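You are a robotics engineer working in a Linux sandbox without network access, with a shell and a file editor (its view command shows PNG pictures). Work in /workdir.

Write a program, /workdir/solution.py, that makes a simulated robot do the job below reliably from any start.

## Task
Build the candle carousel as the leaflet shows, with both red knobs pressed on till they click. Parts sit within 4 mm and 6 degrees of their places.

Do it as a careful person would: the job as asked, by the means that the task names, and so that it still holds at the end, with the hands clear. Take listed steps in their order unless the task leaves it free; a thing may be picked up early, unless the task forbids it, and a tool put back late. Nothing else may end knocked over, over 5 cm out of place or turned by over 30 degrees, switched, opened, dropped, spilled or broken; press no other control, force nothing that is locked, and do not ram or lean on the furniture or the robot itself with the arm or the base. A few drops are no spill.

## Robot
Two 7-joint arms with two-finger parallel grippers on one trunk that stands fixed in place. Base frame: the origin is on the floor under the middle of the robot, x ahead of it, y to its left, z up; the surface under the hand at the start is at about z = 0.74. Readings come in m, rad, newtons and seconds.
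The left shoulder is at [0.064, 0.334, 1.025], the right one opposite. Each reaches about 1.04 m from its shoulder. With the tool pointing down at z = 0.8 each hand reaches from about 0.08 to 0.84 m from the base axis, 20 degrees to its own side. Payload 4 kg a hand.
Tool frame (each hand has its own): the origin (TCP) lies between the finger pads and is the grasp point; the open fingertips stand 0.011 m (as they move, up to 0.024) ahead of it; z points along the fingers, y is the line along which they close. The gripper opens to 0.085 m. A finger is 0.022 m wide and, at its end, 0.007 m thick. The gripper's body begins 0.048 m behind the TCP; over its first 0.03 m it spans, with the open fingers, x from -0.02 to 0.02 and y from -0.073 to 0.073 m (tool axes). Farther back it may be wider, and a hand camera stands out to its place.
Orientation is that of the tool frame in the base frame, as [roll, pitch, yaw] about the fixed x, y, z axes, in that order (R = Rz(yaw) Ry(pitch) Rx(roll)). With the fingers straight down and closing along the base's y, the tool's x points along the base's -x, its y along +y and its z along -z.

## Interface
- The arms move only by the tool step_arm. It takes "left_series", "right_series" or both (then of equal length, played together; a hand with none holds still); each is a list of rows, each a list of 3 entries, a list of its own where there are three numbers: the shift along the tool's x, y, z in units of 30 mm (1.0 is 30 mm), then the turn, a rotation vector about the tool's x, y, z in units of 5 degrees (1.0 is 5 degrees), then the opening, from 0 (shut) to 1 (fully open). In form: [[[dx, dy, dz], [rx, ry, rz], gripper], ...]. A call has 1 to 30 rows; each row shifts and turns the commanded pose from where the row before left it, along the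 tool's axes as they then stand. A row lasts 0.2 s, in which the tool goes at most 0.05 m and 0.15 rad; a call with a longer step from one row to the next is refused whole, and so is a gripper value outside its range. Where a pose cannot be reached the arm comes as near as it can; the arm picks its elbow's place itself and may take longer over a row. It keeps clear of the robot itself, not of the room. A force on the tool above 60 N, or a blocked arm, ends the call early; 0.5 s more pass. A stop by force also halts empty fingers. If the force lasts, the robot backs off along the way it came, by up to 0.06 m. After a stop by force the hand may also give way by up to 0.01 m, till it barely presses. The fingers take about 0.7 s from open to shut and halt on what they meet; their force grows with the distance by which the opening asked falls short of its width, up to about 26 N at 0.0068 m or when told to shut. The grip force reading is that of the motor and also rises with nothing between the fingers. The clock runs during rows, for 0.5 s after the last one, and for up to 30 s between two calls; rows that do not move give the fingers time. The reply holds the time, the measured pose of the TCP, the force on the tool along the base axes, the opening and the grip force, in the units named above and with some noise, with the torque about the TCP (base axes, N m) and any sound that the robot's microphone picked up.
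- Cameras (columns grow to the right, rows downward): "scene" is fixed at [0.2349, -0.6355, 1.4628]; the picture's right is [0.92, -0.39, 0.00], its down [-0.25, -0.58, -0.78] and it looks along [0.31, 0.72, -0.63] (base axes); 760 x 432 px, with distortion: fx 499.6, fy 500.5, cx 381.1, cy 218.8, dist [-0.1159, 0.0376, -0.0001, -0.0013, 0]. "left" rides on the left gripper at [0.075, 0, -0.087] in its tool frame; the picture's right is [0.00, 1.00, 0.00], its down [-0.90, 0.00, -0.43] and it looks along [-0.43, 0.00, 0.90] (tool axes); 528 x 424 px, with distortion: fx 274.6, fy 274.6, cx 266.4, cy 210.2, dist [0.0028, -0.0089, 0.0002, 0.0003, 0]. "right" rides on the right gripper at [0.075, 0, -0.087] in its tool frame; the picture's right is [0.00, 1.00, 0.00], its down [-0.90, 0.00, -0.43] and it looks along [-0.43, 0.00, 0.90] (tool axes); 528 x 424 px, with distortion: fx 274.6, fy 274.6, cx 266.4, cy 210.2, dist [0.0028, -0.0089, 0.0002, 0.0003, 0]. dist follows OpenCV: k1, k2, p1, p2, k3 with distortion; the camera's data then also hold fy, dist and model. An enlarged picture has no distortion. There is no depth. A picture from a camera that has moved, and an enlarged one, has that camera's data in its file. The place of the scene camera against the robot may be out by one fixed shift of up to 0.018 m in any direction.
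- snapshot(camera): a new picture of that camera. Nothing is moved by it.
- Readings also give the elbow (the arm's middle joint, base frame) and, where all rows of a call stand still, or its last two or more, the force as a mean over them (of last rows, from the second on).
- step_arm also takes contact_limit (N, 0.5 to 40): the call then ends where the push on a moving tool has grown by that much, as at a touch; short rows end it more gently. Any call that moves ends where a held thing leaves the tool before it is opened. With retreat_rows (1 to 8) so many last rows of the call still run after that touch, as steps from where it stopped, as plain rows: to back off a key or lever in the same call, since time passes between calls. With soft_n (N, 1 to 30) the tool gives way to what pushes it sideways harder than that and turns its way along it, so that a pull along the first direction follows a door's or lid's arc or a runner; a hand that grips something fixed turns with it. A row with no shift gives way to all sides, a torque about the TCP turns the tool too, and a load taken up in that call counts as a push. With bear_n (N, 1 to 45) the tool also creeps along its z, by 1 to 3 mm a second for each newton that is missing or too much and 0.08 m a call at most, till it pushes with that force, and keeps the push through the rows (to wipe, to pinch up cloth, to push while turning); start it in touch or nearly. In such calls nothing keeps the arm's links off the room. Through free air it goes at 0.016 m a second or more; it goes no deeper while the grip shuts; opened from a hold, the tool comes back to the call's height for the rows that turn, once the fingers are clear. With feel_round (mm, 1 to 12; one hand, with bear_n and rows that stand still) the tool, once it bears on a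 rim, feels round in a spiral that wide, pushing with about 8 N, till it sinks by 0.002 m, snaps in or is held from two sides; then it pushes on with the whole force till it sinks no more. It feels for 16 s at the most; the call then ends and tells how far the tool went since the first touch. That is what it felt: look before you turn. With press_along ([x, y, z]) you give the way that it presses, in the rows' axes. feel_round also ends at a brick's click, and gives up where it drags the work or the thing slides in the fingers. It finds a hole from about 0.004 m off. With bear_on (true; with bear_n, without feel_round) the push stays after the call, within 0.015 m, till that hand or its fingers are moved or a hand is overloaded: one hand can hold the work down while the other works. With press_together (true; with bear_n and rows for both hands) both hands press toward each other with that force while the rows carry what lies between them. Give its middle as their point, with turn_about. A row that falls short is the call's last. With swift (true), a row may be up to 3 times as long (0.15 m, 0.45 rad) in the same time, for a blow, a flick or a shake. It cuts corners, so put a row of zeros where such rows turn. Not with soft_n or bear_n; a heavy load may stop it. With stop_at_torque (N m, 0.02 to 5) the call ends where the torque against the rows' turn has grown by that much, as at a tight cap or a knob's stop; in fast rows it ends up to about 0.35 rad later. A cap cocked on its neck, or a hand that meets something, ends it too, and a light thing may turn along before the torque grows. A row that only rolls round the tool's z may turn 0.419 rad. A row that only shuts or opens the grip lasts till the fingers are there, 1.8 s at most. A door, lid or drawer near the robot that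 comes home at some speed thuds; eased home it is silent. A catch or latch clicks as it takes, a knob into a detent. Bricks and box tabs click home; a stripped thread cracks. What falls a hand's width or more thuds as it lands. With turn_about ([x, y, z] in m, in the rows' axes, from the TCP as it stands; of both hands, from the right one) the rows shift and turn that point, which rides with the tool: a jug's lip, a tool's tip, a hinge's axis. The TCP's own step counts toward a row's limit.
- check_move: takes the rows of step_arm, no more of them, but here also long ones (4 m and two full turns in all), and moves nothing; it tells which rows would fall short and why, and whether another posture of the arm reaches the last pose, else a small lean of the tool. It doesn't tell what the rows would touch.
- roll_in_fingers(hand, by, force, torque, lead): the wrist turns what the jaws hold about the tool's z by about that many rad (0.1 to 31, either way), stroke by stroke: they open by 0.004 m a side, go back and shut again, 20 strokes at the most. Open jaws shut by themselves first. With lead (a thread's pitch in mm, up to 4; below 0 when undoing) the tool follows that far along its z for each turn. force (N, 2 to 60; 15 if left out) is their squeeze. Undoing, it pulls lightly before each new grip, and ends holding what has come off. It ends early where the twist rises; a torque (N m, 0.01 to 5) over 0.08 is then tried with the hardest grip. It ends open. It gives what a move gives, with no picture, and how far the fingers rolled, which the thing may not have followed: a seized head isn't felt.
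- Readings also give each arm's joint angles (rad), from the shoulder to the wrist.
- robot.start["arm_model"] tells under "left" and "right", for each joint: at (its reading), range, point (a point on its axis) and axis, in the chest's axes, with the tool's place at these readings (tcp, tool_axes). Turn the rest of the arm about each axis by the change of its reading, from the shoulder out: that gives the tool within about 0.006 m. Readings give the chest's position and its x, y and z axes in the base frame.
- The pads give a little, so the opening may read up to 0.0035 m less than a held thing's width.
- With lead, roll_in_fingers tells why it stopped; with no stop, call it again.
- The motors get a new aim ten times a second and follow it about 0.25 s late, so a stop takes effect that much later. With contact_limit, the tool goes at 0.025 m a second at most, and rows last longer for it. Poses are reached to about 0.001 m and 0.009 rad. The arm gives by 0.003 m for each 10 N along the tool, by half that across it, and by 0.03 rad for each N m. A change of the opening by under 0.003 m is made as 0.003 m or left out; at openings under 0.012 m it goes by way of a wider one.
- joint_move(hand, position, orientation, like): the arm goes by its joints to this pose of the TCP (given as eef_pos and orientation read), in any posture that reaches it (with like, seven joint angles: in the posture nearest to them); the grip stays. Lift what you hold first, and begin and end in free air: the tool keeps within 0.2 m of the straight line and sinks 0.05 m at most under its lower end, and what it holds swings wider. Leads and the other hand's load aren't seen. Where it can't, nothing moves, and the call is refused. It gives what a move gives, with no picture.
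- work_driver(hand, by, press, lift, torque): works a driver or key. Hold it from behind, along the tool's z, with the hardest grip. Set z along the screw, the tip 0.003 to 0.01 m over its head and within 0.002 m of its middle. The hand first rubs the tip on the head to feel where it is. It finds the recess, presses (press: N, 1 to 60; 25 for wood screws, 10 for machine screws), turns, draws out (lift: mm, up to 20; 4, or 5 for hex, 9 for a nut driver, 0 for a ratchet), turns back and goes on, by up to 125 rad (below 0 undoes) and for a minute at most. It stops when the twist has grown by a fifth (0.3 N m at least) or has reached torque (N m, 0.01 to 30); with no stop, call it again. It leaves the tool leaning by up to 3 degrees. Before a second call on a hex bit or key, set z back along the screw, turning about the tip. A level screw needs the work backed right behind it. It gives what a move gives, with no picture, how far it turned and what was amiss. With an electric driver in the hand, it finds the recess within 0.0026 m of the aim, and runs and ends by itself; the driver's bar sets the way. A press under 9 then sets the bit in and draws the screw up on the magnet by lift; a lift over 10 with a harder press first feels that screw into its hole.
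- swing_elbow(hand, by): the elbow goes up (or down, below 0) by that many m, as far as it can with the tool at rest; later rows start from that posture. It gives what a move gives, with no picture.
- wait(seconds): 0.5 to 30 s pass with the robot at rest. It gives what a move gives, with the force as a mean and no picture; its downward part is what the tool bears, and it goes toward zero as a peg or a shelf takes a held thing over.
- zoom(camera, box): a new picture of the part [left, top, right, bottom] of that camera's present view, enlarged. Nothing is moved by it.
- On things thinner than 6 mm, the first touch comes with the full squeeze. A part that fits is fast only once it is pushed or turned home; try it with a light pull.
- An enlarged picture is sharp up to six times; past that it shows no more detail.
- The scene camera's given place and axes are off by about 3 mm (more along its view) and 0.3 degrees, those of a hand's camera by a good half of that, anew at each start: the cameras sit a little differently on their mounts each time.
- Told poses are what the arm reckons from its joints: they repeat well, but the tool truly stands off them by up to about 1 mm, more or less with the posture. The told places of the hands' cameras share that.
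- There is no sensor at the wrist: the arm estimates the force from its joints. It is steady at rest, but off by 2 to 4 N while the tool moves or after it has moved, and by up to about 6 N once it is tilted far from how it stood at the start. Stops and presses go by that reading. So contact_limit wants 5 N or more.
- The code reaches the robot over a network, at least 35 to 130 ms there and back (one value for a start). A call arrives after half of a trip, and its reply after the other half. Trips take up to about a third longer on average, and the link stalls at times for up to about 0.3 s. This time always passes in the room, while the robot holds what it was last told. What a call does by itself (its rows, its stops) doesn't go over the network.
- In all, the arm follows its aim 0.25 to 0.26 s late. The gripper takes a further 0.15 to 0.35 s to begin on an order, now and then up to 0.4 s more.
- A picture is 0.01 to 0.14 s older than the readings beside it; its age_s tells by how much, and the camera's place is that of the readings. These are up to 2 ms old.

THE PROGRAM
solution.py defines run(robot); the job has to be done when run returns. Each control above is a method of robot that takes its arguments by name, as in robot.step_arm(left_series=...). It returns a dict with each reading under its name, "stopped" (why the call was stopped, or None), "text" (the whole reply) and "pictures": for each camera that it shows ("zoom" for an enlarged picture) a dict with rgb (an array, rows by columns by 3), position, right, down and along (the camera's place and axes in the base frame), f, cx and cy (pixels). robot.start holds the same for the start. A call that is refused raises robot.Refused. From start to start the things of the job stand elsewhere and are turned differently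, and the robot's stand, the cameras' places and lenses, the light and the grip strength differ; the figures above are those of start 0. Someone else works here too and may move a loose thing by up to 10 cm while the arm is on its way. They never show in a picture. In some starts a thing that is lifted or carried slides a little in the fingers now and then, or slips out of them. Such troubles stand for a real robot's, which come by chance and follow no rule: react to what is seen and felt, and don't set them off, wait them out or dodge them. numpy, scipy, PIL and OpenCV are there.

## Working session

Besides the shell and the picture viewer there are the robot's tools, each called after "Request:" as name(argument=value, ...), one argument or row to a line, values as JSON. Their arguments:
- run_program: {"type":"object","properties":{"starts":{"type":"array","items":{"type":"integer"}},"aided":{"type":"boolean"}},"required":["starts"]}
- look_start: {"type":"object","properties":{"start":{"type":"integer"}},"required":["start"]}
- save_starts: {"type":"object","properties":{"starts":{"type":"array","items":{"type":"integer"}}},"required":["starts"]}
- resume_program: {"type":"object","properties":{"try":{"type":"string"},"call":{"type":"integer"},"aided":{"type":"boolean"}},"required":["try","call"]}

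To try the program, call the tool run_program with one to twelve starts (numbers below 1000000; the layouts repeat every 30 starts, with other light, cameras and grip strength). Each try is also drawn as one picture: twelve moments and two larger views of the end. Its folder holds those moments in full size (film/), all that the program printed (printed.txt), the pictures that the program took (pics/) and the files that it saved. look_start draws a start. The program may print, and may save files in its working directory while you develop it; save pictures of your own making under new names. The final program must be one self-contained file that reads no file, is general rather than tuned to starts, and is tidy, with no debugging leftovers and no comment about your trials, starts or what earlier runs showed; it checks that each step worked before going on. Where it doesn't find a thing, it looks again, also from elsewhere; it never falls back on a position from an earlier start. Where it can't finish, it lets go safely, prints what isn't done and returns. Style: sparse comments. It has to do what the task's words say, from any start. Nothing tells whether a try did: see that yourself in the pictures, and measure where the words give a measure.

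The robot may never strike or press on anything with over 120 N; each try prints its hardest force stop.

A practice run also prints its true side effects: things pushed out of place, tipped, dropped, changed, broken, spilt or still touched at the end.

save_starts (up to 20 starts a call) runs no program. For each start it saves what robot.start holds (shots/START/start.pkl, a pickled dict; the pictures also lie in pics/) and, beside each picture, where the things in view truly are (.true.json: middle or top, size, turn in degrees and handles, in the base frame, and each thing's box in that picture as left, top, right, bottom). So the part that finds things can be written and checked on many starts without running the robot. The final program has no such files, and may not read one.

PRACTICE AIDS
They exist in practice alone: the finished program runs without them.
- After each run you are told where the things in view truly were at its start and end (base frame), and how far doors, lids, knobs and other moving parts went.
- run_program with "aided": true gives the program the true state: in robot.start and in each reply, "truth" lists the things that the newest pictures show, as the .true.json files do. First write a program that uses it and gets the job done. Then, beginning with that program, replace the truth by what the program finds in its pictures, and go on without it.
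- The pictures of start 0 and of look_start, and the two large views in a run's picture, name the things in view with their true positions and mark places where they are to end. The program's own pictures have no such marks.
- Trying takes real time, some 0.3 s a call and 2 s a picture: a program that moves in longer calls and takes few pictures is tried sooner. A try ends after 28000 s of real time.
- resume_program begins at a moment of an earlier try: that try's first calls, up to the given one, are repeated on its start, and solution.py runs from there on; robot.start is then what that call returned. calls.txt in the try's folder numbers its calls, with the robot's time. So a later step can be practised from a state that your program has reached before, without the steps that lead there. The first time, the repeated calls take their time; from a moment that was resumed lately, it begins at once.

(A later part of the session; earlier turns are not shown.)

View /workdir/runs/002_start0/pics/001_zoom.png

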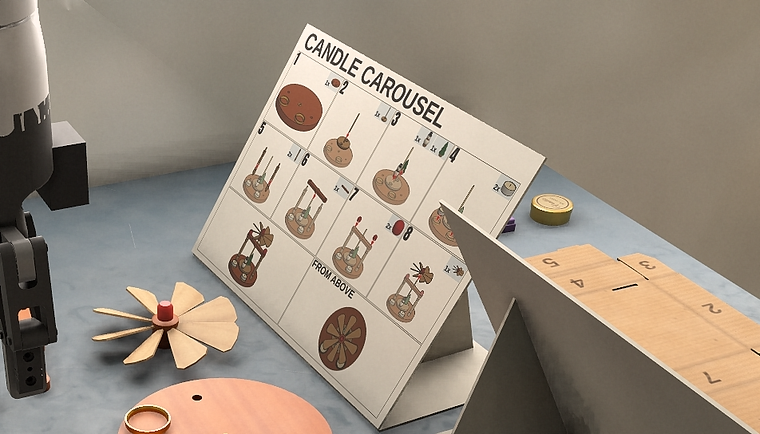

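View /workdir/runs/002_start0/pics/003_zoom.png

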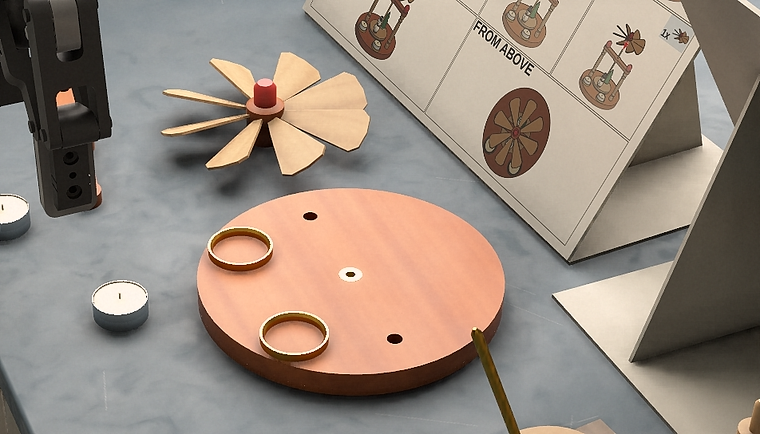

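View /workdir/runs/002_start0/pics/004_zoom.png

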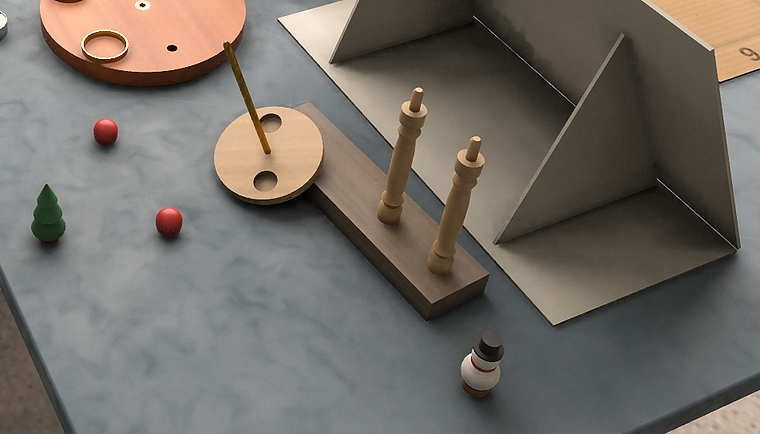

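View /workdir/runs/002_start0/film.png

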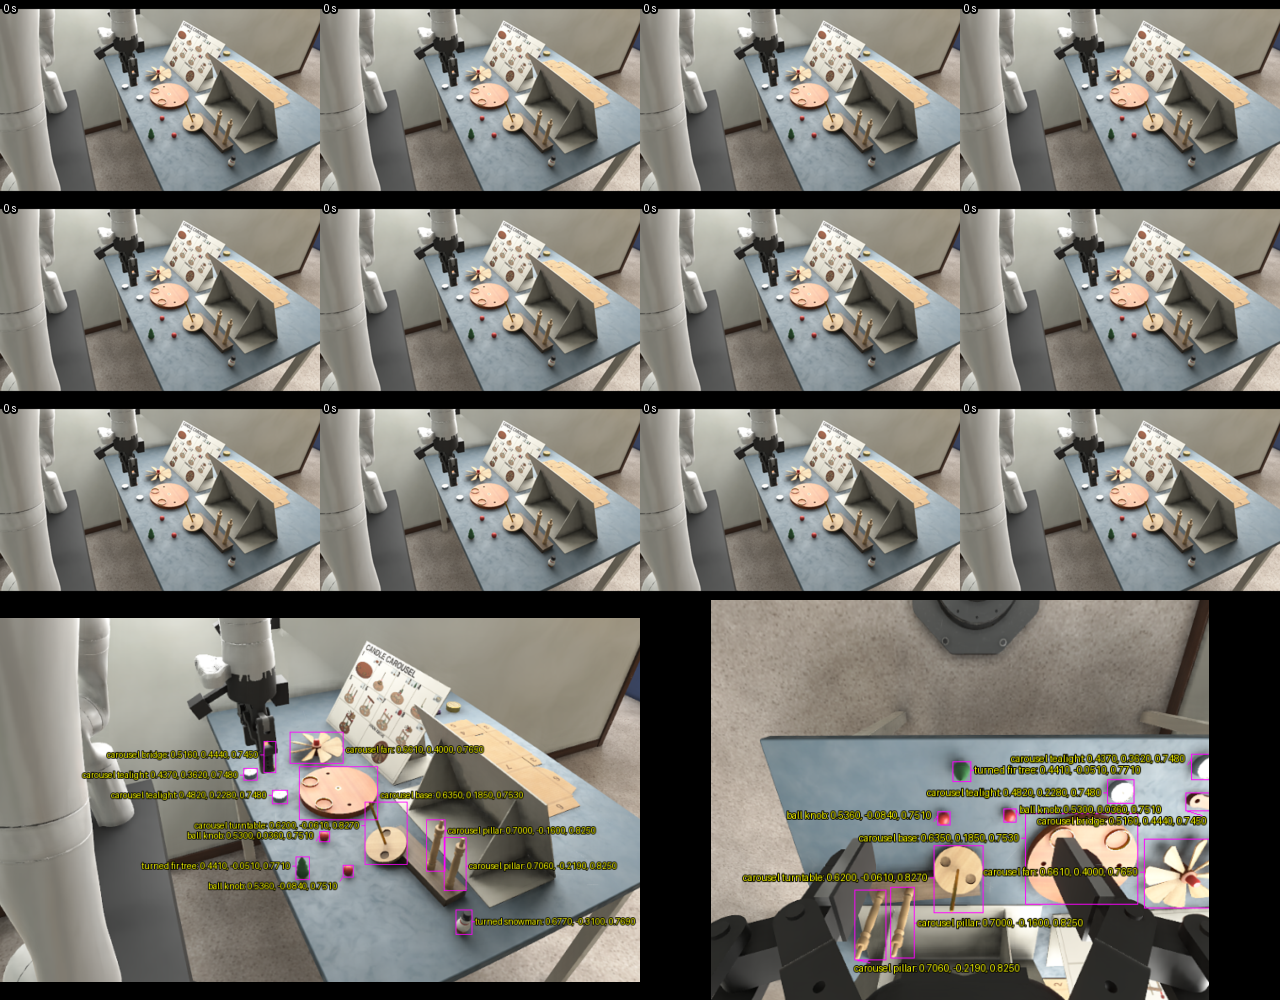

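```bash
cd /workdir; cat > show_starts.py <<'E'
import json,glob,cv2,numpy as np,pickle
for s in range(20):
    d={}
    for c in('scene','left','right'):
        for t in json.load(open(f'shots/{s}/pics/000_{c}.true.json'))['things']:
            d[(t['name'],tuple(t['centre']))]=t
    st=pickle.load(open(f'shots/{s}/start.pkl','rb'))
    print('start',s, st['left_eef_pos'],st['right_eef_pos'],st['chest position'], st['pictures']['scene']['position'], st['pictures']['scene']['along'])
    for k,t in d.items():
        print('   ',t['name'],t['centre'],t['size'],t['yaw'],t['tilt'],t['foot_top_z'])
for g in range(4):
    ims=[cv2.imread(f'shots/{s}/pics/000_scene.png') for s in range(g*6,min(20,g*6+6))]
    while len(ims)<6: ims.append(ims[0]*0)
    cv2.imwrite(f'pics/m{g}.png',np.vstack([np.hstack(ims[i:i+2]) for i in(0,2,4)]))
E
python3 show_starts.py
```

```text
start 0 [0.486, 0.3318, 1.0777] [0.3734, -0.0484, 1.076] [-0.0002, 0.0, 1.0249] [ 0.2349 -0.6355  1.4628] [ 0.3065  0.7156 -0.6276]
    carousel base [0.635, 0.185, 0.753] [0.212, 0.212, 0.026] -92.0 0 [0.74, 0.766]
    carousel turntable [0.62, -0.061, 0.827] [0.096, 0.096, 0.184] 144.0 21 [0.716, 0.938]
    turned fir tree [0.441, -0.051, 0.771] [0.029, 0.029, 0.062] -47.0 0 [0.74, 0.802]
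    turned snowman [0.677, -0.31, 0.769] [0.027, 0.027, 0.058] 102.0 0 [0.74, 0.798]
    carousel pillar [0.7, -0.16, 0.825] [0.019, 0.019, 0.153] -84.0 0 [0.749, 0.901]
    carousel pillar [0.706, -0.219, 0.825] [0.019, 0.019, 0.153] -84.0 0 [0.749, 0.901]
    carousel bridge [0.516, 0.444, 0.745] [0.175, 0.032, 0.01] -101.0 0 [0.74, 0.75]
    carousel fan [0.661, 0.4, 0.765] [0.17, 0.17, 0.05] -90.0 0 [0.74, 0.79]
    carousel tealight [0.482, 0.228, 0.748] [0.038, 0.038, 0.016] 108.0 0 [0.74, 0.756]
    carousel tealight [0.437, 0.362, 0.748] [0.038, 0.038, 0.016] 79.0 0 [0.74, 0.756]
    ball knob [0.536, -0.084, 0.751] [0.022, 0.022, 0.022] 133.0 0 [0.74, 0.762]
    ball knob [0.53, 0.036, 0.751] [0.022, 0.022, 0.022] -23.0 0 [0.74, 0.762]
start 1 [0.5086, 0.192, 0.9812] [0.4453, -0.3119, 1.0698] [0.0001, -0.0, 1.0249] [0.2607 0.1218 1.8639] [ 0.2203 -0.088  -0.9714]
    carousel base [0.639, -0.077, 0.753] [0.212, 0.212, 0.026] -92.0 0 [0.74, 0.766]
    carousel turntable [0.564, -0.399, 0.832] [0.096, 0.096, 0.184] -91.0 0 [0.74, 0.924]
    turned fir tree [0.441, -0.522, 0.771] [0.029, 0.029, 0.062] 138.0 0 [0.74, 0.802]
    turned snowman [0.555, -0.226, 0.769] [0.027, 0.027, 0.058] 175.0 0 [0.74, 0.798]
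    carousel pillar [0.686, -0.383, 0.825] [0.019, 0.019, 0.153] -87.0 0 [0.749, 0.901]
    carousel pillar [0.689, -0.443, 0.825] [0.019, 0.019, 0.153] -87.0 0 [0.749, 0.901]
    carousel bridge [0.463, 0.265, 0.745] [0.175, 0.032, 0.01] 50.0 0 [0.74, 0.75]
    carousel fan [0.648, 0.183, 0.765] [0.17, 0.17, 0.05] -92.0 0 [0.74, 0.79]
    carousel tealight [0.479, -0.058, 0.748] [0.038, 0.038, 0.016] 63.0 0 [0.74, 0.756]
    carousel tealight [0.423, -0.229, 0.748] [0.038, 0.038, 0.016] 86.0 0 [0.74, 0.756]
    ball knob [0.612, -0.482, 0.751] [0.022, 0.022, 0.022] 117.0 0 [0.74, 0.762]
    ball knob [0.43, -0.412, 0.751] [0.022, 0.022, 0.022] -44.0 0 [0.74, 0.762]
    carousel leaflet [0.866, 0.206, 0.873] [0.42, 0.193, 0.265] -90.0 0 [0.74, 1.005]
    spindle block [0.684, -0.353, 0.751] [0.23, 0.06, 0.022] -87.0 0 [0.74, 0.762]
start 2 [0.4797, 0.4081, 1.02] [0.531, -0.1146, 1.0264] [0.0001, -0.0002, 1.0247] [0.3202 0.2435 1.8918] [ 0.151  -0.1058 -0.9829]
    carousel base [0.636, 0.14, 0.753] [0.212, 0.212, 0.026] -90.0 0 [0.74, 0.766]
    carousel turntable [0.512, -0.109, 0.827] [0.096, 0.096, 0.184] 104.0 21 [0.717, 0.937]
    turned fir tree [0.436, 0.154, 0.771] [0.029, 0.029, 0.062] -88.0 0 [0.74, 0.802]
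    turned snowman [0.482, -0.278, 0.769] [0.027, 0.027, 0.058] 98.0 0 [0.74, 0.798]
    carousel pillar [0.633, -0.163, 0.825] [0.019, 0.019, 0.153] -67.0 0 [0.749, 0.901]
    carousel pillar [0.657, -0.219, 0.825] [0.019, 0.019, 0.153] -67.0 0 [0.749, 0.901]
    carousel bridge [0.505, 0.355, 0.745] [0.175, 0.032, 0.01] -119.0 0 [0.74, 0.75]
    carousel fan [0.632, 0.575, 0.765] [0.17, 0.17, 0.05] -90.0 0 [0.74, 0.79]
    carousel tealight [0.479, 0.063, 0.748] [0.038, 0.038, 0.016] -24.0 0 [0.74, 0.756]
    carousel tealight [0.432, 0.212, 0.748] [0.038, 0.038, 0.016] -62.0 0 [0.74, 0.756]
    ball knob [0.423, -0.039, 0.751] [0.022, 0.022, 0.022] 169.0 0 [0.74, 0.762]
    ball knob [0.631, -0.29, 0.751] [0.022, 0.022, 0.022] -87.0 0 [0.74, 0.762]
    spindle block [0.621, -0.136, 0.751] [0.23, 0.06, 0.022] -67.0 0 [0.74, 0.762]
    box leaflet [0.861, -0.08, 0.873] [0.42, 0.193, 0.265] 90.0 0 [0.74, 1.005]
    carousel leaflet [0.879, 0.38, 0.873] [0.42, 0.193, 0.265] -90.0 0 [0.74, 1.005]
start 3 [0.5034, 0.2056, 1.0089] [0.429, -0.1667, 1.064] [-0.0002, 0.0002, 1.0248] [0.0045 0.6524 1.9441] [ 0.4238 -0.4223 -0.8013]
    carousel base [0.622, 0.106, 0.753] [0.212, 0.212, 0.026] -86.0 0 [0.74, 0.766]
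    carousel turntable [0.684, -0.121, 0.842] [0.096, 0.096, 0.184] -59.0 0 [0.749, 0.934]
    turned fir tree [0.44, -0.063, 0.771] [0.029, 0.029, 0.062] 11.0 0 [0.74, 0.802]
    turned snowman [0.538, -0.258, 0.769] [0.027, 0.027, 0.058] -62.0 0 [0.74, 0.798]
    carousel pillar [0.686, -0.211, 0.825] [0.019, 0.019, 0.153] -89.0 0 [0.749, 0.901]
    carousel pillar [0.688, -0.271, 0.825] [0.019, 0.019, 0.153] -89.0 0 [0.749, 0.901]
    carousel bridge [0.495, 0.262, 0.745] [0.175, 0.032, 0.01] -177.0 0 [0.74, 0.75]
    carousel fan [0.681, 0.336, 0.765] [0.17, 0.17, 0.05] -180.0 0 [0.74, 0.79]
    carousel tealight [0.536, 0.338, 0.748] [0.038, 0.038, 0.016] 95.0 0 [0.74, 0.756]
    carousel tealight [0.479, -0.152, 0.748] [0.038, 0.038, 0.016] -165.0 0 [0.74, 0.756]
    ball knob [0.539, -0.089, 0.751] [0.022, 0.022, 0.022] -39.0 0 [0.74, 0.762]
    ball knob [0.455, -0.232, 0.751] [0.022, 0.022, 0.022] 124.0 0 [0.74, 0.762]
    spindle block [0.686, -0.181, 0.751] [0.23, 0.06, 0.022] -89.0 0 [0.74, 0.762]
    carousel leaflet [0.887, 0.323, 0.873] [0.42, 0.193, 0.265] -89.0 0 [0.74, 1.005]
start 4 [0.4916, 0.3898, 1.0194] [0.5292, -0.1247, 0.9923] [-0.0002, -0.0001, 1.0249] [-0.0153 -0.7186  1.118 ] [ 0.6133  0.7276 -0.3073]
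    carousel base [0.619, 0.082, 0.753] [0.212, 0.212, 0.026] -97.0 0 [0.74, 0.766]
    carousel turntable [0.473, -0.202, 0.832] [0.096, 0.096, 0.184] 95.0 0 [0.74, 0.924]
    turned fir tree [0.574, -0.364, 0.771] [0.029, 0.029, 0.062] -152.0 0 [0.74, 0.802]
    turned snowman [0.493, -0.088, 0.769] [0.027, 0.027, 0.058] 112.0 0 [0.74, 0.798]
    carousel pillar [0.687, -0.255, 0.825] [0.019, 0.019, 0.153] -90.0 0 [0.749, 0.901]
    carousel pillar [0.687, -0.315, 0.825] [0.019, 0.019, 0.153] -90.0 0 [0.749, 0.901]
    carousel bridge [0.472, 0.454, 0.745] [0.175, 0.032, 0.01] 61.0 0 [0.74, 0.75]
    carousel fan [0.658, 0.423, 0.765] [0.17, 0.17, 0.05] -88.0 0 [0.74, 0.79]
    carousel tealight [0.543, 0.261, 0.748] [0.038, 0.038, 0.016] -43.0 0 [0.74, 0.756]
    carousel tealight [0.451, 0.037, 0.748] [0.038, 0.038, 0.016] 17.0 0 [0.74, 0.756]
    ball knob [0.425, -0.294, 0.751] [0.022, 0.022, 0.022] -6.0 0 [0.74, 0.762]
    ball knob [0.559, -0.223, 0.751] [0.022, 0.022, 0.022] -64.0 0 [0.74, 0.762]
    spindle block [0.687, -0.225, 0.751] [0.23, 0.06, 0.022] -90.0 0 [0.74, 0.762]
    box leaflet [0.861, -0.13, 0.873] [0.42, 0.193, 0.265] 90.0 0 [0.74, 1.005]
    carousel leaflet [0.874, 0.349, 0.873] [0.42, 0.193, 0.265] -91.0 0 [0.74, 1.005]
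start 5 [0.4416, 0.1285, 1.0805] [0.4497, -0.3055, 1.0632] [-0.0, 0.0, 1.0248] [0.1582 0.3137 2.1646] [ 0.2949 -0.2484 -0.9227]
    carousel base [0.607, -0.064, 0.753] [0.212, 0.212, 0.026] 86.0 0 [0.74, 0.766]
    carousel turntable [0.596, -0.26, 0.827] [0.096, 0.096, 0.184] 161.0 21 [0.72, 0.933]
    turned fir tree [0.606, -0.355, 0.771] [0.029, 0.029, 0.062] -177.0 0 [0.74, 0.802]
    turned snowman [0.443, -0.148, 0.769] [0.027, 0.027, 0.058] -44.0 0 [0.74, 0.798]
    carousel pillar [0.702, -0.377, 0.825] [0.019, 0.019, 0.153] -91.0 0 [0.749, 0.901]
    carousel pillar [0.701, -0.437, 0.825] [0.019, 0.019, 0.153] -91.0 0 [0.749, 0.901]
    carousel bridge [0.465, 0.228, 0.745] [0.175, 0.032, 0.01] 117.0 0 [0.74, 0.75]
    carousel fan [0.65, 0.279, 0.765] [0.17, 0.17, 0.05] -121.0 0 [0.74, 0.79]
    carousel tealight [0.657, 0.119, 0.748] [0.038, 0.038, 0.016] -83.0 0 [0.74, 0.756]
    carousel tealight [0.452, -0.233, 0.748] [0.038, 0.038, 0.016] 41.0 0 [0.74, 0.756]
    ball knob [0.674, -0.515, 0.751] [0.022, 0.022, 0.022] 160.0 0 [0.74, 0.762]
    ball knob [0.511, -0.398, 0.751] [0.022, 0.022, 0.022] -176.0 0 [0.74, 0.762]
    spindle block [0.702, -0.347, 0.751] [0.23, 0.06, 0.022] -91.0 0 [0.74, 0.762]
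start 6 [0.4909, 0.2343, 1.0014] [0.4818, -0.2517, 1.0437] [0.0001, 0.0001, 1.025] [0.307  0.0487 1.8503] [ 0.2036  0.0443 -0.9781]
    carousel base [0.626, 0.018, 0.753] [0.212, 0.212, 0.026] -92.0 0 [0.74, 0.766]
    carousel turntable [0.585, -0.217, 0.832] [0.096, 0.096, 0.184] -88.0 0 [0.74, 0.924]
    turned fir tree [0.551, -0.422, 0.771] [0.029, 0.029, 0.062] 53.0 0 [0.74, 0.802]
    turned snowman [0.506, -0.336, 0.769] [0.027, 0.027, 0.058] -175.0 0 [0.74, 0.798]
    carousel pillar [0.696, -0.28, 0.825] [0.019, 0.019, 0.153] -92.0 0 [0.749, 0.901]
    carousel pillar [0.694, -0.34, 0.825] [0.019, 0.019, 0.153] -92.0 0 [0.749, 0.901]
    carousel bridge [0.481, 0.445, 0.745] [0.175, 0.032, 0.01] 99.0 0 [0.74, 0.75]
    carousel fan [0.647, 0.323, 0.765] [0.17, 0.17, 0.05] -157.0 0 [0.74, 0.79]
    carousel tealight [0.444, 0.303, 0.748] [0.038, 0.038, 0.016] 121.0 0 [0.74, 0.756]
    carousel tealight [0.511, -0.13, 0.748] [0.038, 0.038, 0.016] 1.0 0 [0.74, 0.756]
    ball knob [0.426, -0.202, 0.751] [0.022, 0.022, 0.022] -19.0 0 [0.74, 0.762]
    ball knob [0.588, -0.322, 0.751] [0.022, 0.022, 0.022] 150.0 0 [0.74, 0.762]
    spindle block [0.697, -0.25, 0.751] [0.23, 0.06, 0.022] -92.0 0 [0.74, 0.762]
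    carousel leaflet [0.888, 0.264, 0.873] [0.42, 0.193, 0.265] -91.0 0 [0.74, 1.005]
start 7 [0.5219, 0.1517, 1.0194] [0.4903, -0.2345, 1.0495] [-0.0001, -0.0001, 1.0248] [-0.0231 -0.8727  1.3145] [ 0.5957  0.6718 -0.4403]
    carousel base [0.614, -0.021, 0.753] [0.212, 0.212, 0.026] -4.0 0 [0.74, 0.766]
    carousel turntable [0.648, -0.519, 0.832] [0.096, 0.096, 0.184] 127.0 0 [0.74, 0.924]
    turned fir tree [0.67, -0.186, 0.771] [0.029, 0.029, 0.062] 73.0 0 [0.74, 0.802]
    turned snowman [0.593, -0.2, 0.769] [0.027, 0.027, 0.058] 96.0 0 [0.74, 0.798]
    carousel pillar [0.66, -0.365, 0.825] [0.019, 0.019, 0.153] -90.0 0 [0.749, 0.901]
    carousel pillar [0.66, -0.425, 0.825] [0.019, 0.019, 0.153] -90.0 0 [0.749, 0.901]
    carousel bridge [0.449, 0.208, 0.745] [0.175, 0.032, 0.01] -112.0 0 [0.74, 0.75]
    carousel fan [0.631, 0.249, 0.765] [0.17, 0.17, 0.05] -27.0 0 [0.74, 0.79]
    carousel tealight [0.42, -0.032, 0.748] [0.038, 0.038, 0.016] -162.0 0 [0.74, 0.756]
    carousel tealight [0.467, -0.2, 0.748] [0.038, 0.038, 0.016] 85.0 0 [0.74, 0.756]
    ball knob [0.513, -0.396, 0.751] [0.022, 0.022, 0.022] 96.0 0 [0.74, 0.762]
    ball knob [0.575, -0.365, 0.751] [0.022, 0.022, 0.022] -107.0 0 [0.74, 0.762]
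    spindle block [0.66, -0.335, 0.751] [0.23, 0.06, 0.022] -90.0 0 [0.74, 0.762]
    carousel leaflet [0.879, 0.209, 0.873] [0.42, 0.193, 0.265] -89.0 0 [0.74, 1.005]
    box leaflet [0.861, -0.28, 0.873] [0.42, 0.193, 0.265] 90.0 0 [0.74, 1.005]
start 8 [0.573, 0.5109, 0.9986] [0.5305, -0.117, 0.9986] [0.0001, 0.0002, 1.0248] [2.5990e-01 1.2000e-03 1.8738e+00] [ 0.2383  0.0933 -0.9667]
    carousel base [0.635, 0.1, 0.753] [0.212, 0.212, 0.026] -90.0 0 [0.74, 0.766]
    carousel turntable [0.477, -0.345, 0.832] [0.096, 0.096, 0.184] 159.0 0 [0.74, 0.924]
    turned fir tree [0.645, -0.387, 0.771] [0.029, 0.029, 0.062] 77.0 0 [0.74, 0.802]
    turned snowman [0.41, -0.027, 0.769] [0.027, 0.027, 0.058] 53.0 0 [0.74, 0.798]
    carousel pillar [0.688, -0.189, 0.825] [0.019, 0.019, 0.153] -89.0 0 [0.749, 0.901]
    carousel pillar [0.688, -0.249, 0.825] [0.019, 0.019, 0.153] -89.0 0 [0.749, 0.901]
    carousel bridge [0.577, 0.506, 0.745] [0.175, 0.032, 0.01] 27.0 0 [0.74, 0.75]
    carousel fan [0.633, 0.338, 0.765] [0.17, 0.17, 0.05] -84.0 0 [0.74, 0.79]
    carousel tealight [0.542, -0.124, 0.748] [0.038, 0.038, 0.016] -38.0 0 [0.74, 0.756]
    carousel tealight [0.483, 0.089, 0.748] [0.038, 0.038, 0.016] 171.0 0 [0.74, 0.756]
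    ball knob [0.452, -0.103, 0.751] [0.022, 0.022, 0.022] 20.0 0 [0.74, 0.762]
    ball knob [0.603, -0.105, 0.751] [0.022, 0.022, 0.022] 130.0 0 [0.74, 0.762]
    spindle block [0.687, -0.159, 0.751] [0.23, 0.06, 0.022] -89.0 0 [0.74, 0.762]
    box leaflet [0.861, -0.13, 0.873] [0.42, 0.193, 0.265] 90.0 0 [0.74, 1.005]
    carousel leaflet [0.889, 0.323, 0.873] [0.42, 0.193, 0.265] -91.0 0 [0.74, 1.005]
start 9 [0.5285, 0.1267, 1.0084] [0.4787, -0.3228, 1.0628] [0.0002, -0.0001, 1.0247] [ 0.1618 -0.4901  1.6831] [ 0.3268  0.4506 -0.8308]
    carousel base [0.629, -0.034, 0.753] [0.212, 0.212, 0.026] -86.0 0 [0.74, 0.766]
    carousel turntable [0.585, -0.224, 0.827] [0.096, 0.096, 0.184] 80.0 21 [0.72, 0.934]
    turned fir tree [0.456, -0.081, 0.771] [0.029, 0.029, 0.062] 129.0 0 [0.74, 0.802]
    turned snowman [0.501, -0.264, 0.769] [0.027, 0.027, 0.058] 51.0 0 [0.74, 0.798]
    carousel pillar [0.665, -0.357, 0.825] [0.019, 0.019, 0.153] -86.0 0 [0.749, 0.901]
    carousel pillar [0.67, -0.417, 0.825] [0.019, 0.019, 0.153] -86.0 0 [0.749, 0.901]
    carousel bridge [0.478, 0.308, 0.745] [0.175, 0.032, 0.01] 81.0 0 [0.74, 0.75]
    carousel fan [0.651, 0.26, 0.765] [0.17, 0.17, 0.05] -107.0 0 [0.74, 0.79]
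    carousel tealight [0.44, 0.079, 0.748] [0.038, 0.038, 0.016] -34.0 0 [0.74, 0.756]
    carousel tealight [0.536, -0.43, 0.748] [0.038, 0.038, 0.016] 162.0 0 [0.74, 0.756]
    ball knob [0.452, -0.15, 0.751] [0.022, 0.022, 0.022] -151.0 0 [0.74, 0.762]
    ball knob [0.537, -0.489, 0.751] [0.022, 0.022, 0.022] -59.0 0 [0.74, 0.762]
    spindle block [0.663, -0.327, 0.751] [0.23, 0.06, 0.022] -86.0 0 [0.74, 0.762]
    carousel leaflet [0.877, 0.199, 0.873] [0.42, 0.193, 0.265] -90.0 0 [0.74, 1.005]
start 10 [0.5173, 0.1636, 1.043] [0.5034, -0.2047, 1.0199] [0.0001, 0.0, 1.025] [ 0.1412 -0.7775  1.1943] [ 0.4733  0.7855 -0.3987]
    carousel base [0.634, 0.049, 0.753] [0.212, 0.212, 0.026] -88.0 0 [0.74, 0.766]
    carousel turntable [0.578, -0.164, 0.828] [0.096, 0.096, 0.184] 151.0 28 [0.716, 0.941]
    turned fir tree [0.432, 0.005, 0.771] [0.029, 0.029, 0.062] 177.0 0 [0.74, 0.802]
    turned snowman [0.494, -0.391, 0.769] [0.027, 0.027, 0.058] -98.0 0 [0.74, 0.798]
    carousel pillar [0.663, -0.249, 0.825] [0.019, 0.019, 0.153] -84.0 0 [0.749, 0.901]
    carousel pillar [0.67, -0.309, 0.825] [0.019, 0.019, 0.153] -84.0 0 [0.749, 0.901]
    carousel bridge [0.504, 0.422, 0.745] [0.175, 0.032, 0.01] -64.0 0 [0.74, 0.75]
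    carousel fan [0.659, 0.386, 0.765] [0.17, 0.17, 0.05] -90.0 0 [0.74, 0.79]
    carousel tealight [0.573, 0.229, 0.748] [0.038, 0.038, 0.016] 57.0 0 [0.74, 0.756]
    carousel tealight [0.549, -0.272, 0.748] [0.038, 0.038, 0.016] -142.0 0 [0.74, 0.756]
    ball knob [0.46, -0.312, 0.751] [0.022, 0.022, 0.022] -23.0 0 [0.74, 0.762]
    ball knob [0.582, -0.402, 0.751] [0.022, 0.022, 0.022] -121.0 0 [0.74, 0.762]
    spindle block [0.66, -0.22, 0.751] [0.23, 0.06, 0.022] -84.0 0 [0.74, 0.762]
    box leaflet [0.861, -0.18, 0.873] [0.42, 0.193, 0.265] 90.0 0 [0.74, 1.005]
    carousel leaflet [0.873, 0.259, 0.873] [0.42, 0.193, 0.265] -92.0 0 [0.74, 1.005]
start 11 [0.4947, 0.2251, 0.9943] [0.4759, -0.2622, 1.0354] [0.0, 0.0, 1.0246] [-0.2028 -0.8126  1.6764] [ 0.5428  0.6    -0.5877]
    carousel base [0.637, 0.038, 0.753] [0.212, 0.212, 0.026] -91.0 0 [0.74, 0.766]
    carousel turntable [0.677, -0.178, 0.842] [0.096, 0.096, 0.184] -65.0 0 [0.749, 0.934]
    turned fir tree [0.466, -0.278, 0.771] [0.029, 0.029, 0.062] 103.0 0 [0.74, 0.802]
    turned snowman [0.491, -0.071, 0.769] [0.027, 0.027, 0.058] -35.0 0 [0.74, 0.798]
    carousel pillar [0.67, -0.267, 0.825] [0.019, 0.019, 0.153] -95.0 0 [0.749, 0.901]
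    carousel pillar [0.664, -0.327, 0.825] [0.019, 0.019, 0.153] -95.0 0 [0.749, 0.901]
    carousel bridge [0.498, 0.28, 0.745] [0.175, 0.032, 0.01] -113.0 0 [0.74, 0.75]
    carousel fan [0.662, 0.272, 0.765] [0.17, 0.17, 0.05] -79.0 0 [0.74, 0.79]
    carousel tealight [0.484, -0.218, 0.748] [0.038, 0.038, 0.016] -96.0 0 [0.74, 0.756]
    carousel tealight [0.543, -0.312, 0.748] [0.038, 0.038, 0.016] -153.0 0 [0.74, 0.756]
    ball knob [0.649, -0.429, 0.751] [0.022, 0.022, 0.022] -164.0 0 [0.74, 0.762]
    ball knob [0.555, -0.197, 0.751] [0.022, 0.022, 0.022] -144.0 0 [0.74, 0.762]
    spindle block [0.672, -0.237, 0.751] [0.23, 0.06, 0.022] -95.0 0 [0.74, 0.762]
    carousel leaflet [0.879, 0.28, 0.873] [0.42, 0.193, 0.265] -90.0 0 [0.74, 1.005]
start 12 [0.4963, 0.2217, 1.0565] [0.4348, -0.1517, 1.0594] [-0.0001, -0.0, 1.0248] [ 0.292  -0.0043  1.9198] [ 0.2142 -0.033  -0.9762]
    carousel base [0.635, 0.05, 0.753] [0.212, 0.212, 0.026] -90.0 0 [0.74, 0.766]
    carousel turntable [0.509, -0.415, 0.832] [0.096, 0.096, 0.184] 62.0 0 [0.74, 0.924]
    turned fir tree [0.588, -0.147, 0.771] [0.029, 0.029, 0.062] -87.0 0 [0.74, 0.802]
    turned snowman [0.483, -0.267, 0.769] [0.027, 0.027, 0.058] -31.0 0 [0.74, 0.798]
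    carousel pillar [0.678, -0.241, 0.825] [0.019, 0.019, 0.153] -84.0 0 [0.749, 0.901]
    carousel pillar [0.685, -0.3, 0.825] [0.019, 0.019, 0.153] -84.0 0 [0.749, 0.901]
    carousel bridge [0.461, 0.304, 0.745] [0.175, 0.032, 0.01] 116.0 0 [0.74, 0.75]
    carousel fan [0.647, 0.414, 0.765] [0.17, 0.17, 0.05] 120.0 0 [0.74, 0.79]
    carousel tealight [0.439, 0.019, 0.748] [0.038, 0.038, 0.016] 163.0 0 [0.74, 0.756]
    carousel tealight [0.675, 0.198, 0.748] [0.038, 0.038, 0.016] -75.0 0 [0.74, 0.756]
    ball knob [0.495, -0.046, 0.751] [0.022, 0.022, 0.022] -118.0 0 [0.74, 0.762]
    ball knob [0.546, -0.1, 0.751] [0.022, 0.022, 0.022] -120.0 0 [0.74, 0.762]
    spindle block [0.675, -0.211, 0.751] [0.23, 0.06, 0.022] -84.0 0 [0.74, 0.762]
    carousel leaflet [0.879, 0.291, 0.873] [0.42, 0.193, 0.265] -89.0 0 [0.74, 1.005]
start 13 [0.4485, 0.3071, 1.0819] [0.5362, -0.081, 1.0021] [0.0, -0.0, 1.0249] [0.053  0.1752 2.1472] [ 0.323  -0.0599 -0.9445]
    carousel base [0.627, 0.093, 0.753] [0.212, 0.212, 0.026] -88.0 0 [0.74, 0.766]
    carousel turntable [0.534, -0.164, 0.827] [0.096, 0.096, 0.184] 120.0 20 [0.72, 0.933]
    turned fir tree [0.41, -0.321, 0.771] [0.029, 0.029, 0.062] -99.0 0 [0.74, 0.802]
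    turned snowman [0.458, -0.218, 0.769] [0.027, 0.027, 0.058] 40.0 0 [0.74, 0.798]
    carousel pillar [0.654, -0.255, 0.825] [0.019, 0.019, 0.153] -86.0 0 [0.749, 0.901]
    carousel pillar [0.657, -0.315, 0.825] [0.019, 0.019, 0.153] -86.0 0 [0.749, 0.901]
    carousel bridge [0.5, 0.362, 0.745] [0.175, 0.032, 0.01] 78.0 0 [0.74, 0.75]
    carousel fan [0.651, 0.324, 0.765] [0.17, 0.17, 0.05] 4.0 0 [0.74, 0.79]
    carousel tealight [0.437, 0.226, 0.748] [0.038, 0.038, 0.016] -54.0 0 [0.74, 0.756]
    carousel tealight [0.442, 0.12, 0.748] [0.038, 0.038, 0.016] 9.0 0 [0.74, 0.756]
    ball knob [0.532, -0.336, 0.751] [0.022, 0.022, 0.022] 141.0 0 [0.74, 0.762]
    ball knob [0.557, -0.244, 0.751] [0.022, 0.022, 0.022] 158.0 0 [0.74, 0.762]
    spindle block [0.652, -0.225, 0.751] [0.23, 0.06, 0.022] -86.0 0 [0.74, 0.762]
    box leaflet [0.861, -0.13, 0.873] [0.42, 0.193, 0.265] 90.0 0 [0.74, 1.005]
start 14 [0.4341, 0.1525, 1.0722] [0.5464, -0.3357, 0.9865] [0.0001, -0.0001, 1.0247] [0.2657 0.1493 1.8583] [ 0.2195 -0.1365 -0.966 ]
    carousel base [0.594, 0.009, 0.753] [0.212, 0.212, 0.026] -86.0 0 [0.74, 0.766]
    carousel turntable [0.564, -0.231, 0.827] [0.096, 0.096, 0.184] -145.0 21 [0.717, 0.937]
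    turned fir tree [0.725, -0.388, 0.771] [0.029, 0.029, 0.062] 156.0 0 [0.74, 0.802]
    turned snowman [0.393, -0.254, 0.769] [0.027, 0.027, 0.058] -46.0 0 [0.74, 0.798]
    carousel pillar [0.656, -0.341, 0.825] [0.019, 0.019, 0.153] -88.0 0 [0.749, 0.901]
    carousel pillar [0.658, -0.401, 0.825] [0.019, 0.019, 0.153] -88.0 0 [0.749, 0.901]
    carousel bridge [0.474, 0.204, 0.745] [0.175, 0.032, 0.01] 145.0 0 [0.74, 0.75]
    carousel fan [0.655, 0.285, 0.765] [0.17, 0.17, 0.05] -90.0 0 [0.74, 0.79]
    carousel tealight [0.423, 0.061, 0.748] [0.038, 0.038, 0.016] 51.0 0 [0.74, 0.756]
    carousel tealight [0.468, -0.229, 0.748] [0.038, 0.038, 0.016] 130.0 0 [0.74, 0.756]
    ball knob [0.595, -0.476, 0.751] [0.022, 0.022, 0.022] 10.0 0 [0.74, 0.762]
    ball knob [0.545, -0.432, 0.751] [0.022, 0.022, 0.022] 59.0 0 [0.74, 0.762]
    spindle block [0.655, -0.311, 0.751] [0.23, 0.06, 0.022] -88.0 0 [0.74, 0.762]
    box leaflet [0.861, -0.23, 0.873] [0.42, 0.193, 0.265] 90.0 0 [0.74, 1.005]
start 15 [0.4623, 0.2863, 1.0306] [0.5216, -0.152, 1.0005] [-0.0001, -0.0001, 1.0249] [-0.3305 -0.6828  1.5461] [ 0.6157  0.5905 -0.5218]
    carousel base [0.598, 0.173, 0.753] [0.212, 0.212, 0.026] -88.0 0 [0.74, 0.766]
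    carousel turntable [0.621, -0.07, 0.828] [0.096, 0.096, 0.184] 72.0 27 [0.718, 0.938]
    turned fir tree [0.624, -0.327, 0.771] [0.029, 0.029, 0.062] 141.0 0 [0.74, 0.802]
    turned snowman [0.501, -0.343, 0.769] [0.027, 0.027, 0.058] -52.0 0 [0.74, 0.798]
    carousel pillar [0.696, -0.162, 0.825] [0.019, 0.019, 0.153] -90.0 0 [0.749, 0.901]
    carousel pillar [0.695, -0.222, 0.825] [0.019, 0.019, 0.153] -90.0 0 [0.749, 0.901]
    carousel bridge [0.49, 0.512, 0.745] [0.175, 0.032, 0.01] 89.0 0 [0.74, 0.75]
    carousel fan [0.648, 0.448, 0.765] [0.17, 0.17, 0.05] -74.0 0 [0.74, 0.79]
    carousel tealight [0.441, 0.334, 0.748] [0.038, 0.038, 0.016] -132.0 0 [0.74, 0.756]
    carousel tealight [0.482, 0.011, 0.748] [0.038, 0.038, 0.016] -10.0 0 [0.74, 0.756]
    ball knob [0.446, 0.147, 0.751] [0.022, 0.022, 0.022] -23.0 0 [0.74, 0.762]
    ball knob [0.544, -0.075, 0.751] [0.022, 0.022, 0.022] 163.0 0 [0.74, 0.762]
    spindle block [0.696, -0.132, 0.751] [0.23, 0.06, 0.022] -90.0 0 [0.74, 0.762]
    box leaflet [0.861, -0.08, 0.873] [0.42, 0.193, 0.265] 90.0 0 [0.74, 1.005]
start 16 [0.5385, 0.2566, 0.9987] [0.4393, -0.137, 1.0437] [0.0, 0.0002, 1.0247] [-0.0571 -1.0207  1.6518] [ 0.4036  0.7044 -0.5839]
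    carousel base [0.639, -0.011, 0.753] [0.212, 0.212, 0.026] -88.0 0 [0.74, 0.766]
    carousel turntable [0.536, -0.289, 0.832] [0.096, 0.096, 0.184] 81.0 0 [0.74, 0.924]
    turned fir tree [0.594, -0.471, 0.771] [0.029, 0.029, 0.062] 136.0 0 [0.74, 0.802]
    turned snowman [0.441, -0.217, 0.769] [0.027, 0.027, 0.058] 0.0 0 [0.74, 0.798]
    carousel pillar [0.681, -0.297, 0.825] [0.019, 0.019, 0.153] -79.0 0 [0.749, 0.901]
    carousel pillar [0.692, -0.355, 0.825] [0.019, 0.019, 0.153] -79.0 0 [0.749, 0.901]
    carousel bridge [0.491, 0.235, 0.745] [0.175, 0.032, 0.01] 77.0 0 [0.74, 0.75]
    carousel fan [0.645, 0.215, 0.765] [0.17, 0.17, 0.05] -81.0 0 [0.74, 0.79]
    carousel tealight [0.441, -0.028, 0.748] [0.038, 0.038, 0.016] -7.0 0 [0.74, 0.756]
    carousel tealight [0.443, 0.045, 0.748] [0.038, 0.038, 0.016] 134.0 0 [0.74, 0.756]
    ball knob [0.545, -0.185, 0.751] [0.022, 0.022, 0.022] 103.0 0 [0.74, 0.762]
    ball knob [0.412, -0.293, 0.751] [0.022, 0.022, 0.022] -62.0 0 [0.74, 0.762]
    carousel leaflet [0.879, 0.185, 0.873] [0.42, 0.193, 0.265] -91.0 0 [0.74, 1.005]
    spindle block [0.675, -0.267, 0.751] [0.23, 0.06, 0.022] -79.0 0 [0.74, 0.762]
start 17 [0.5127, 0.1802, 1.0428] [0.4725, -0.2687, 1.0674] [-0.0, 0.0001, 1.0249] [-0.293  -0.7657  1.6333] [ 0.5994  0.5758 -0.556 ]
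    carousel base [0.636, 0.07, 0.753] [0.212, 0.212, 0.026] -87.0 0 [0.74, 0.766]
    carousel turntable [0.562, -0.133, 0.827] [0.096, 0.096, 0.184] -156.0 21 [0.717, 0.937]
    turned fir tree [0.444, 0.144, 0.771] [0.029, 0.029, 0.062] 76.0 0 [0.74, 0.802]
    turned snowman [0.49, -0.287, 0.769] [0.027, 0.027, 0.058] 166.0 0 [0.74, 0.798]
    carousel pillar [0.653, -0.255, 0.825] [0.019, 0.019, 0.153] -90.0 0 [0.749, 0.901]
    carousel pillar [0.652, -0.315, 0.825] [0.019, 0.019, 0.153] -90.0 0 [0.749, 0.901]
    carousel bridge [0.468, 0.293, 0.745] [0.175, 0.032, 0.01] -77.0 0 [0.74, 0.75]
    carousel fan [0.642, 0.307, 0.765] [0.17, 0.17, 0.05] 166.0 0 [0.74, 0.79]
    carousel tealight [0.465, 0.047, 0.748] [0.038, 0.038, 0.016] 88.0 0 [0.74, 0.756]
    carousel tealight [0.575, -0.263, 0.748] [0.038, 0.038, 0.016] -64.0 0 [0.74, 0.756]
    ball knob [0.463, -0.036, 0.751] [0.022, 0.022, 0.022] -174.0 0 [0.74, 0.762]
    ball knob [0.675, -0.4, 0.751] [0.022, 0.022, 0.022] -149.0 0 [0.74, 0.762]
    spindle block [0.653, -0.225, 0.751] [0.23, 0.06, 0.022] -90.0 0 [0.74, 0.762]
start 18 [0.496, 0.2224, 0.9824] [0.475, -0.2654, 1.0641] [-0.0, 0.0001, 1.0248] [0.3099 0.2761 1.8016] [ 0.2157 -0.2629 -0.9404]
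    carousel base [0.622, 0.022, 0.753] [0.212, 0.212, 0.026] -87.0 0 [0.74, 0.766]
    carousel turntable [0.654, -0.223, 0.842] [0.096, 0.096, 0.184] -63.0 0 [0.749, 0.934]
    turned fir tree [0.544, -0.376, 0.771] [0.029, 0.029, 0.062] 98.0 0 [0.74, 0.802]
    turned snowman [0.438, -0.28, 0.769] [0.027, 0.027, 0.058] -108.0 0 [0.74, 0.798]
    carousel pillar [0.65, -0.313, 0.825] [0.019, 0.019, 0.153] -93.0 0 [0.749, 0.901]
    carousel pillar [0.647, -0.373, 0.825] [0.019, 0.019, 0.153] -93.0 0 [0.749, 0.901]
    carousel bridge [0.5, 0.333, 0.745] [0.175, 0.032, 0.01] -86.0 0 [0.74, 0.75]
    carousel fan [0.641, 0.245, 0.765] [0.17, 0.17, 0.05] 179.0 0 [0.74, 0.79]
    carousel tealight [0.458, -0.015, 0.748] [0.038, 0.038, 0.016] 32.0 0 [0.74, 0.756]
    carousel tealight [0.513, -0.252, 0.748] [0.038, 0.038, 0.016] 158.0 0 [0.74, 0.756]
    ball knob [0.473, -0.07, 0.751] [0.022, 0.022, 0.022] 173.0 0 [0.74, 0.762]
    ball knob [0.458, -0.421, 0.751] [0.022, 0.022, 0.022] -121.0 0 [0.74, 0.762]
    spindle block [0.651, -0.283, 0.751] [0.23, 0.06, 0.022] -93.0 0 [0.74, 0.762]
    carousel leaflet [0.884, 0.228, 0.873] [0.42, 0.193, 0.265] -92.0 0 [0.74, 1.005]
start 19 [0.4979, 0.2195, 1.0336] [0.4392, -0.1364, 1.0884] [0.0, 0.0001, 1.0249] [ 0.0743 -1.2395  1.2768] [ 0.329   0.8892 -0.318 ]
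    carousel base [0.62, 0.045, 0.753] [0.212, 0.212, 0.026] -84.0 0 [0.74, 0.766]
    carousel turntable [0.663, -0.42, 0.832] [0.096, 0.096, 0.184] -113.0 0 [0.74, 0.924]
    turned fir tree [0.46, -0.435, 0.771] [0.029, 0.029, 0.062] -38.0 0 [0.74, 0.802]
    turned snowman [0.722, -0.191, 0.769] [0.027, 0.027, 0.058] -1.0 0 [0.74, 0.798]
    carousel pillar [0.66, -0.265, 0.825] [0.019, 0.019, 0.153] -90.0 0 [0.749, 0.901]
    carousel pillar [0.66, -0.325, 0.825] [0.019, 0.019, 0.153] -90.0 0 [0.749, 0.901]
    carousel bridge [0.457, 0.272, 0.745] [0.175, 0.032, 0.01] 58.0 0 [0.74, 0.75]
    carousel fan [0.652, 0.407, 0.765] [0.17, 0.17, 0.05] 156.0 0 [0.74, 0.79]
    carousel tealight [0.591, 0.247, 0.748] [0.038, 0.038, 0.016] -64.0 0 [0.74, 0.756]
    carousel tealight [0.436, 0.101, 0.748] [0.038, 0.038, 0.016] 139.0 0 [0.74, 0.756]
    ball knob [0.506, -0.188, 0.751] [0.022, 0.022, 0.022] 13.0 0 [0.74, 0.762]
    ball knob [0.577, -0.154, 0.751] [0.022, 0.022, 0.022] 126.0 0 [0.74, 0.762]
    spindle block [0.66, -0.235, 0.751] [0.23, 0.06, 0.022] -90.0 0 [0.74, 0.762]
    carousel leaflet [0.887, 0.268, 0.873] [0.42, 0.193, 0.265] -90.0 0 [0.74, 1.005]
```

View /workdir/pics/m0.png

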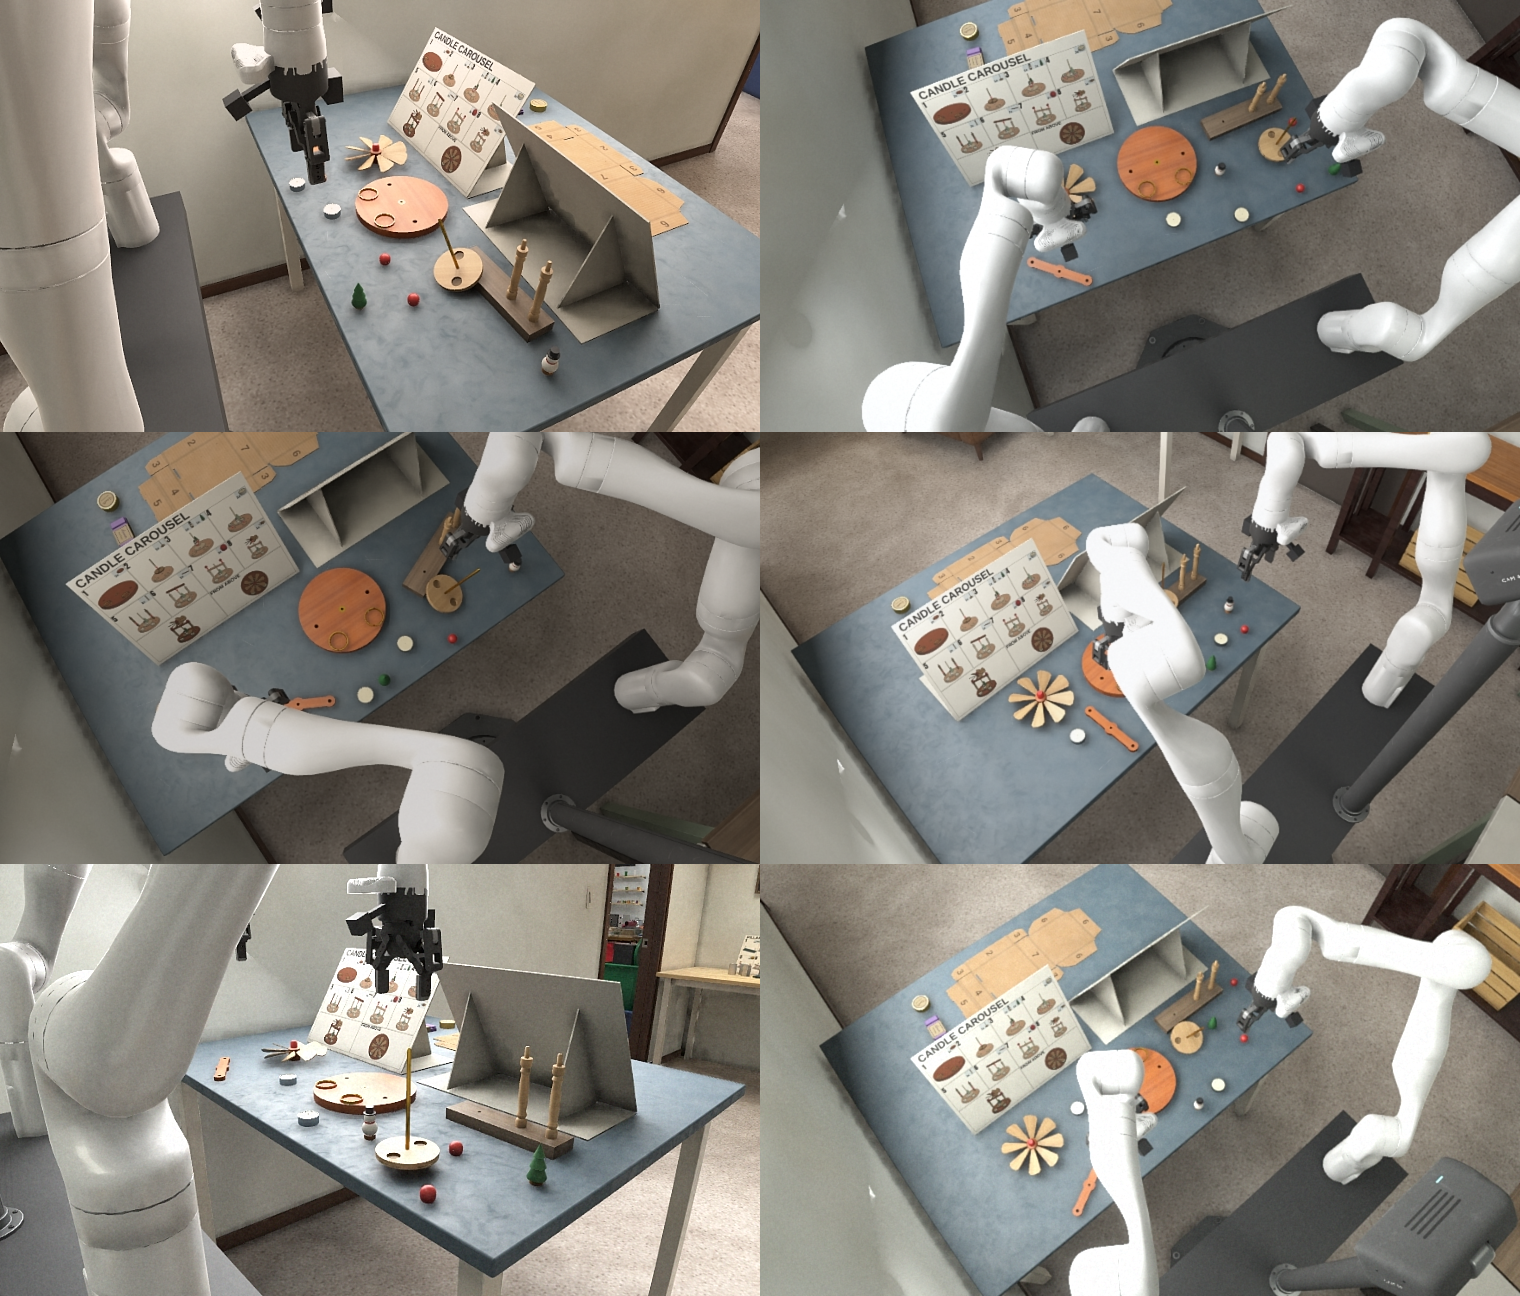

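```bash
cd /workdir; cat > solution.py <<'E'
import numpy as np
def run(robot):
    for b in ([60,30,300,240],[70,110,160,180],[130,80,220,150],[180,50,270,120],[90,140,180,210],[150,110,240,180],[200,80,290,150],[140,160,230,230],[210,120,300,190]):
        robot.zoom(camera="scene", box=b)
E
```

```text
(no output)
```

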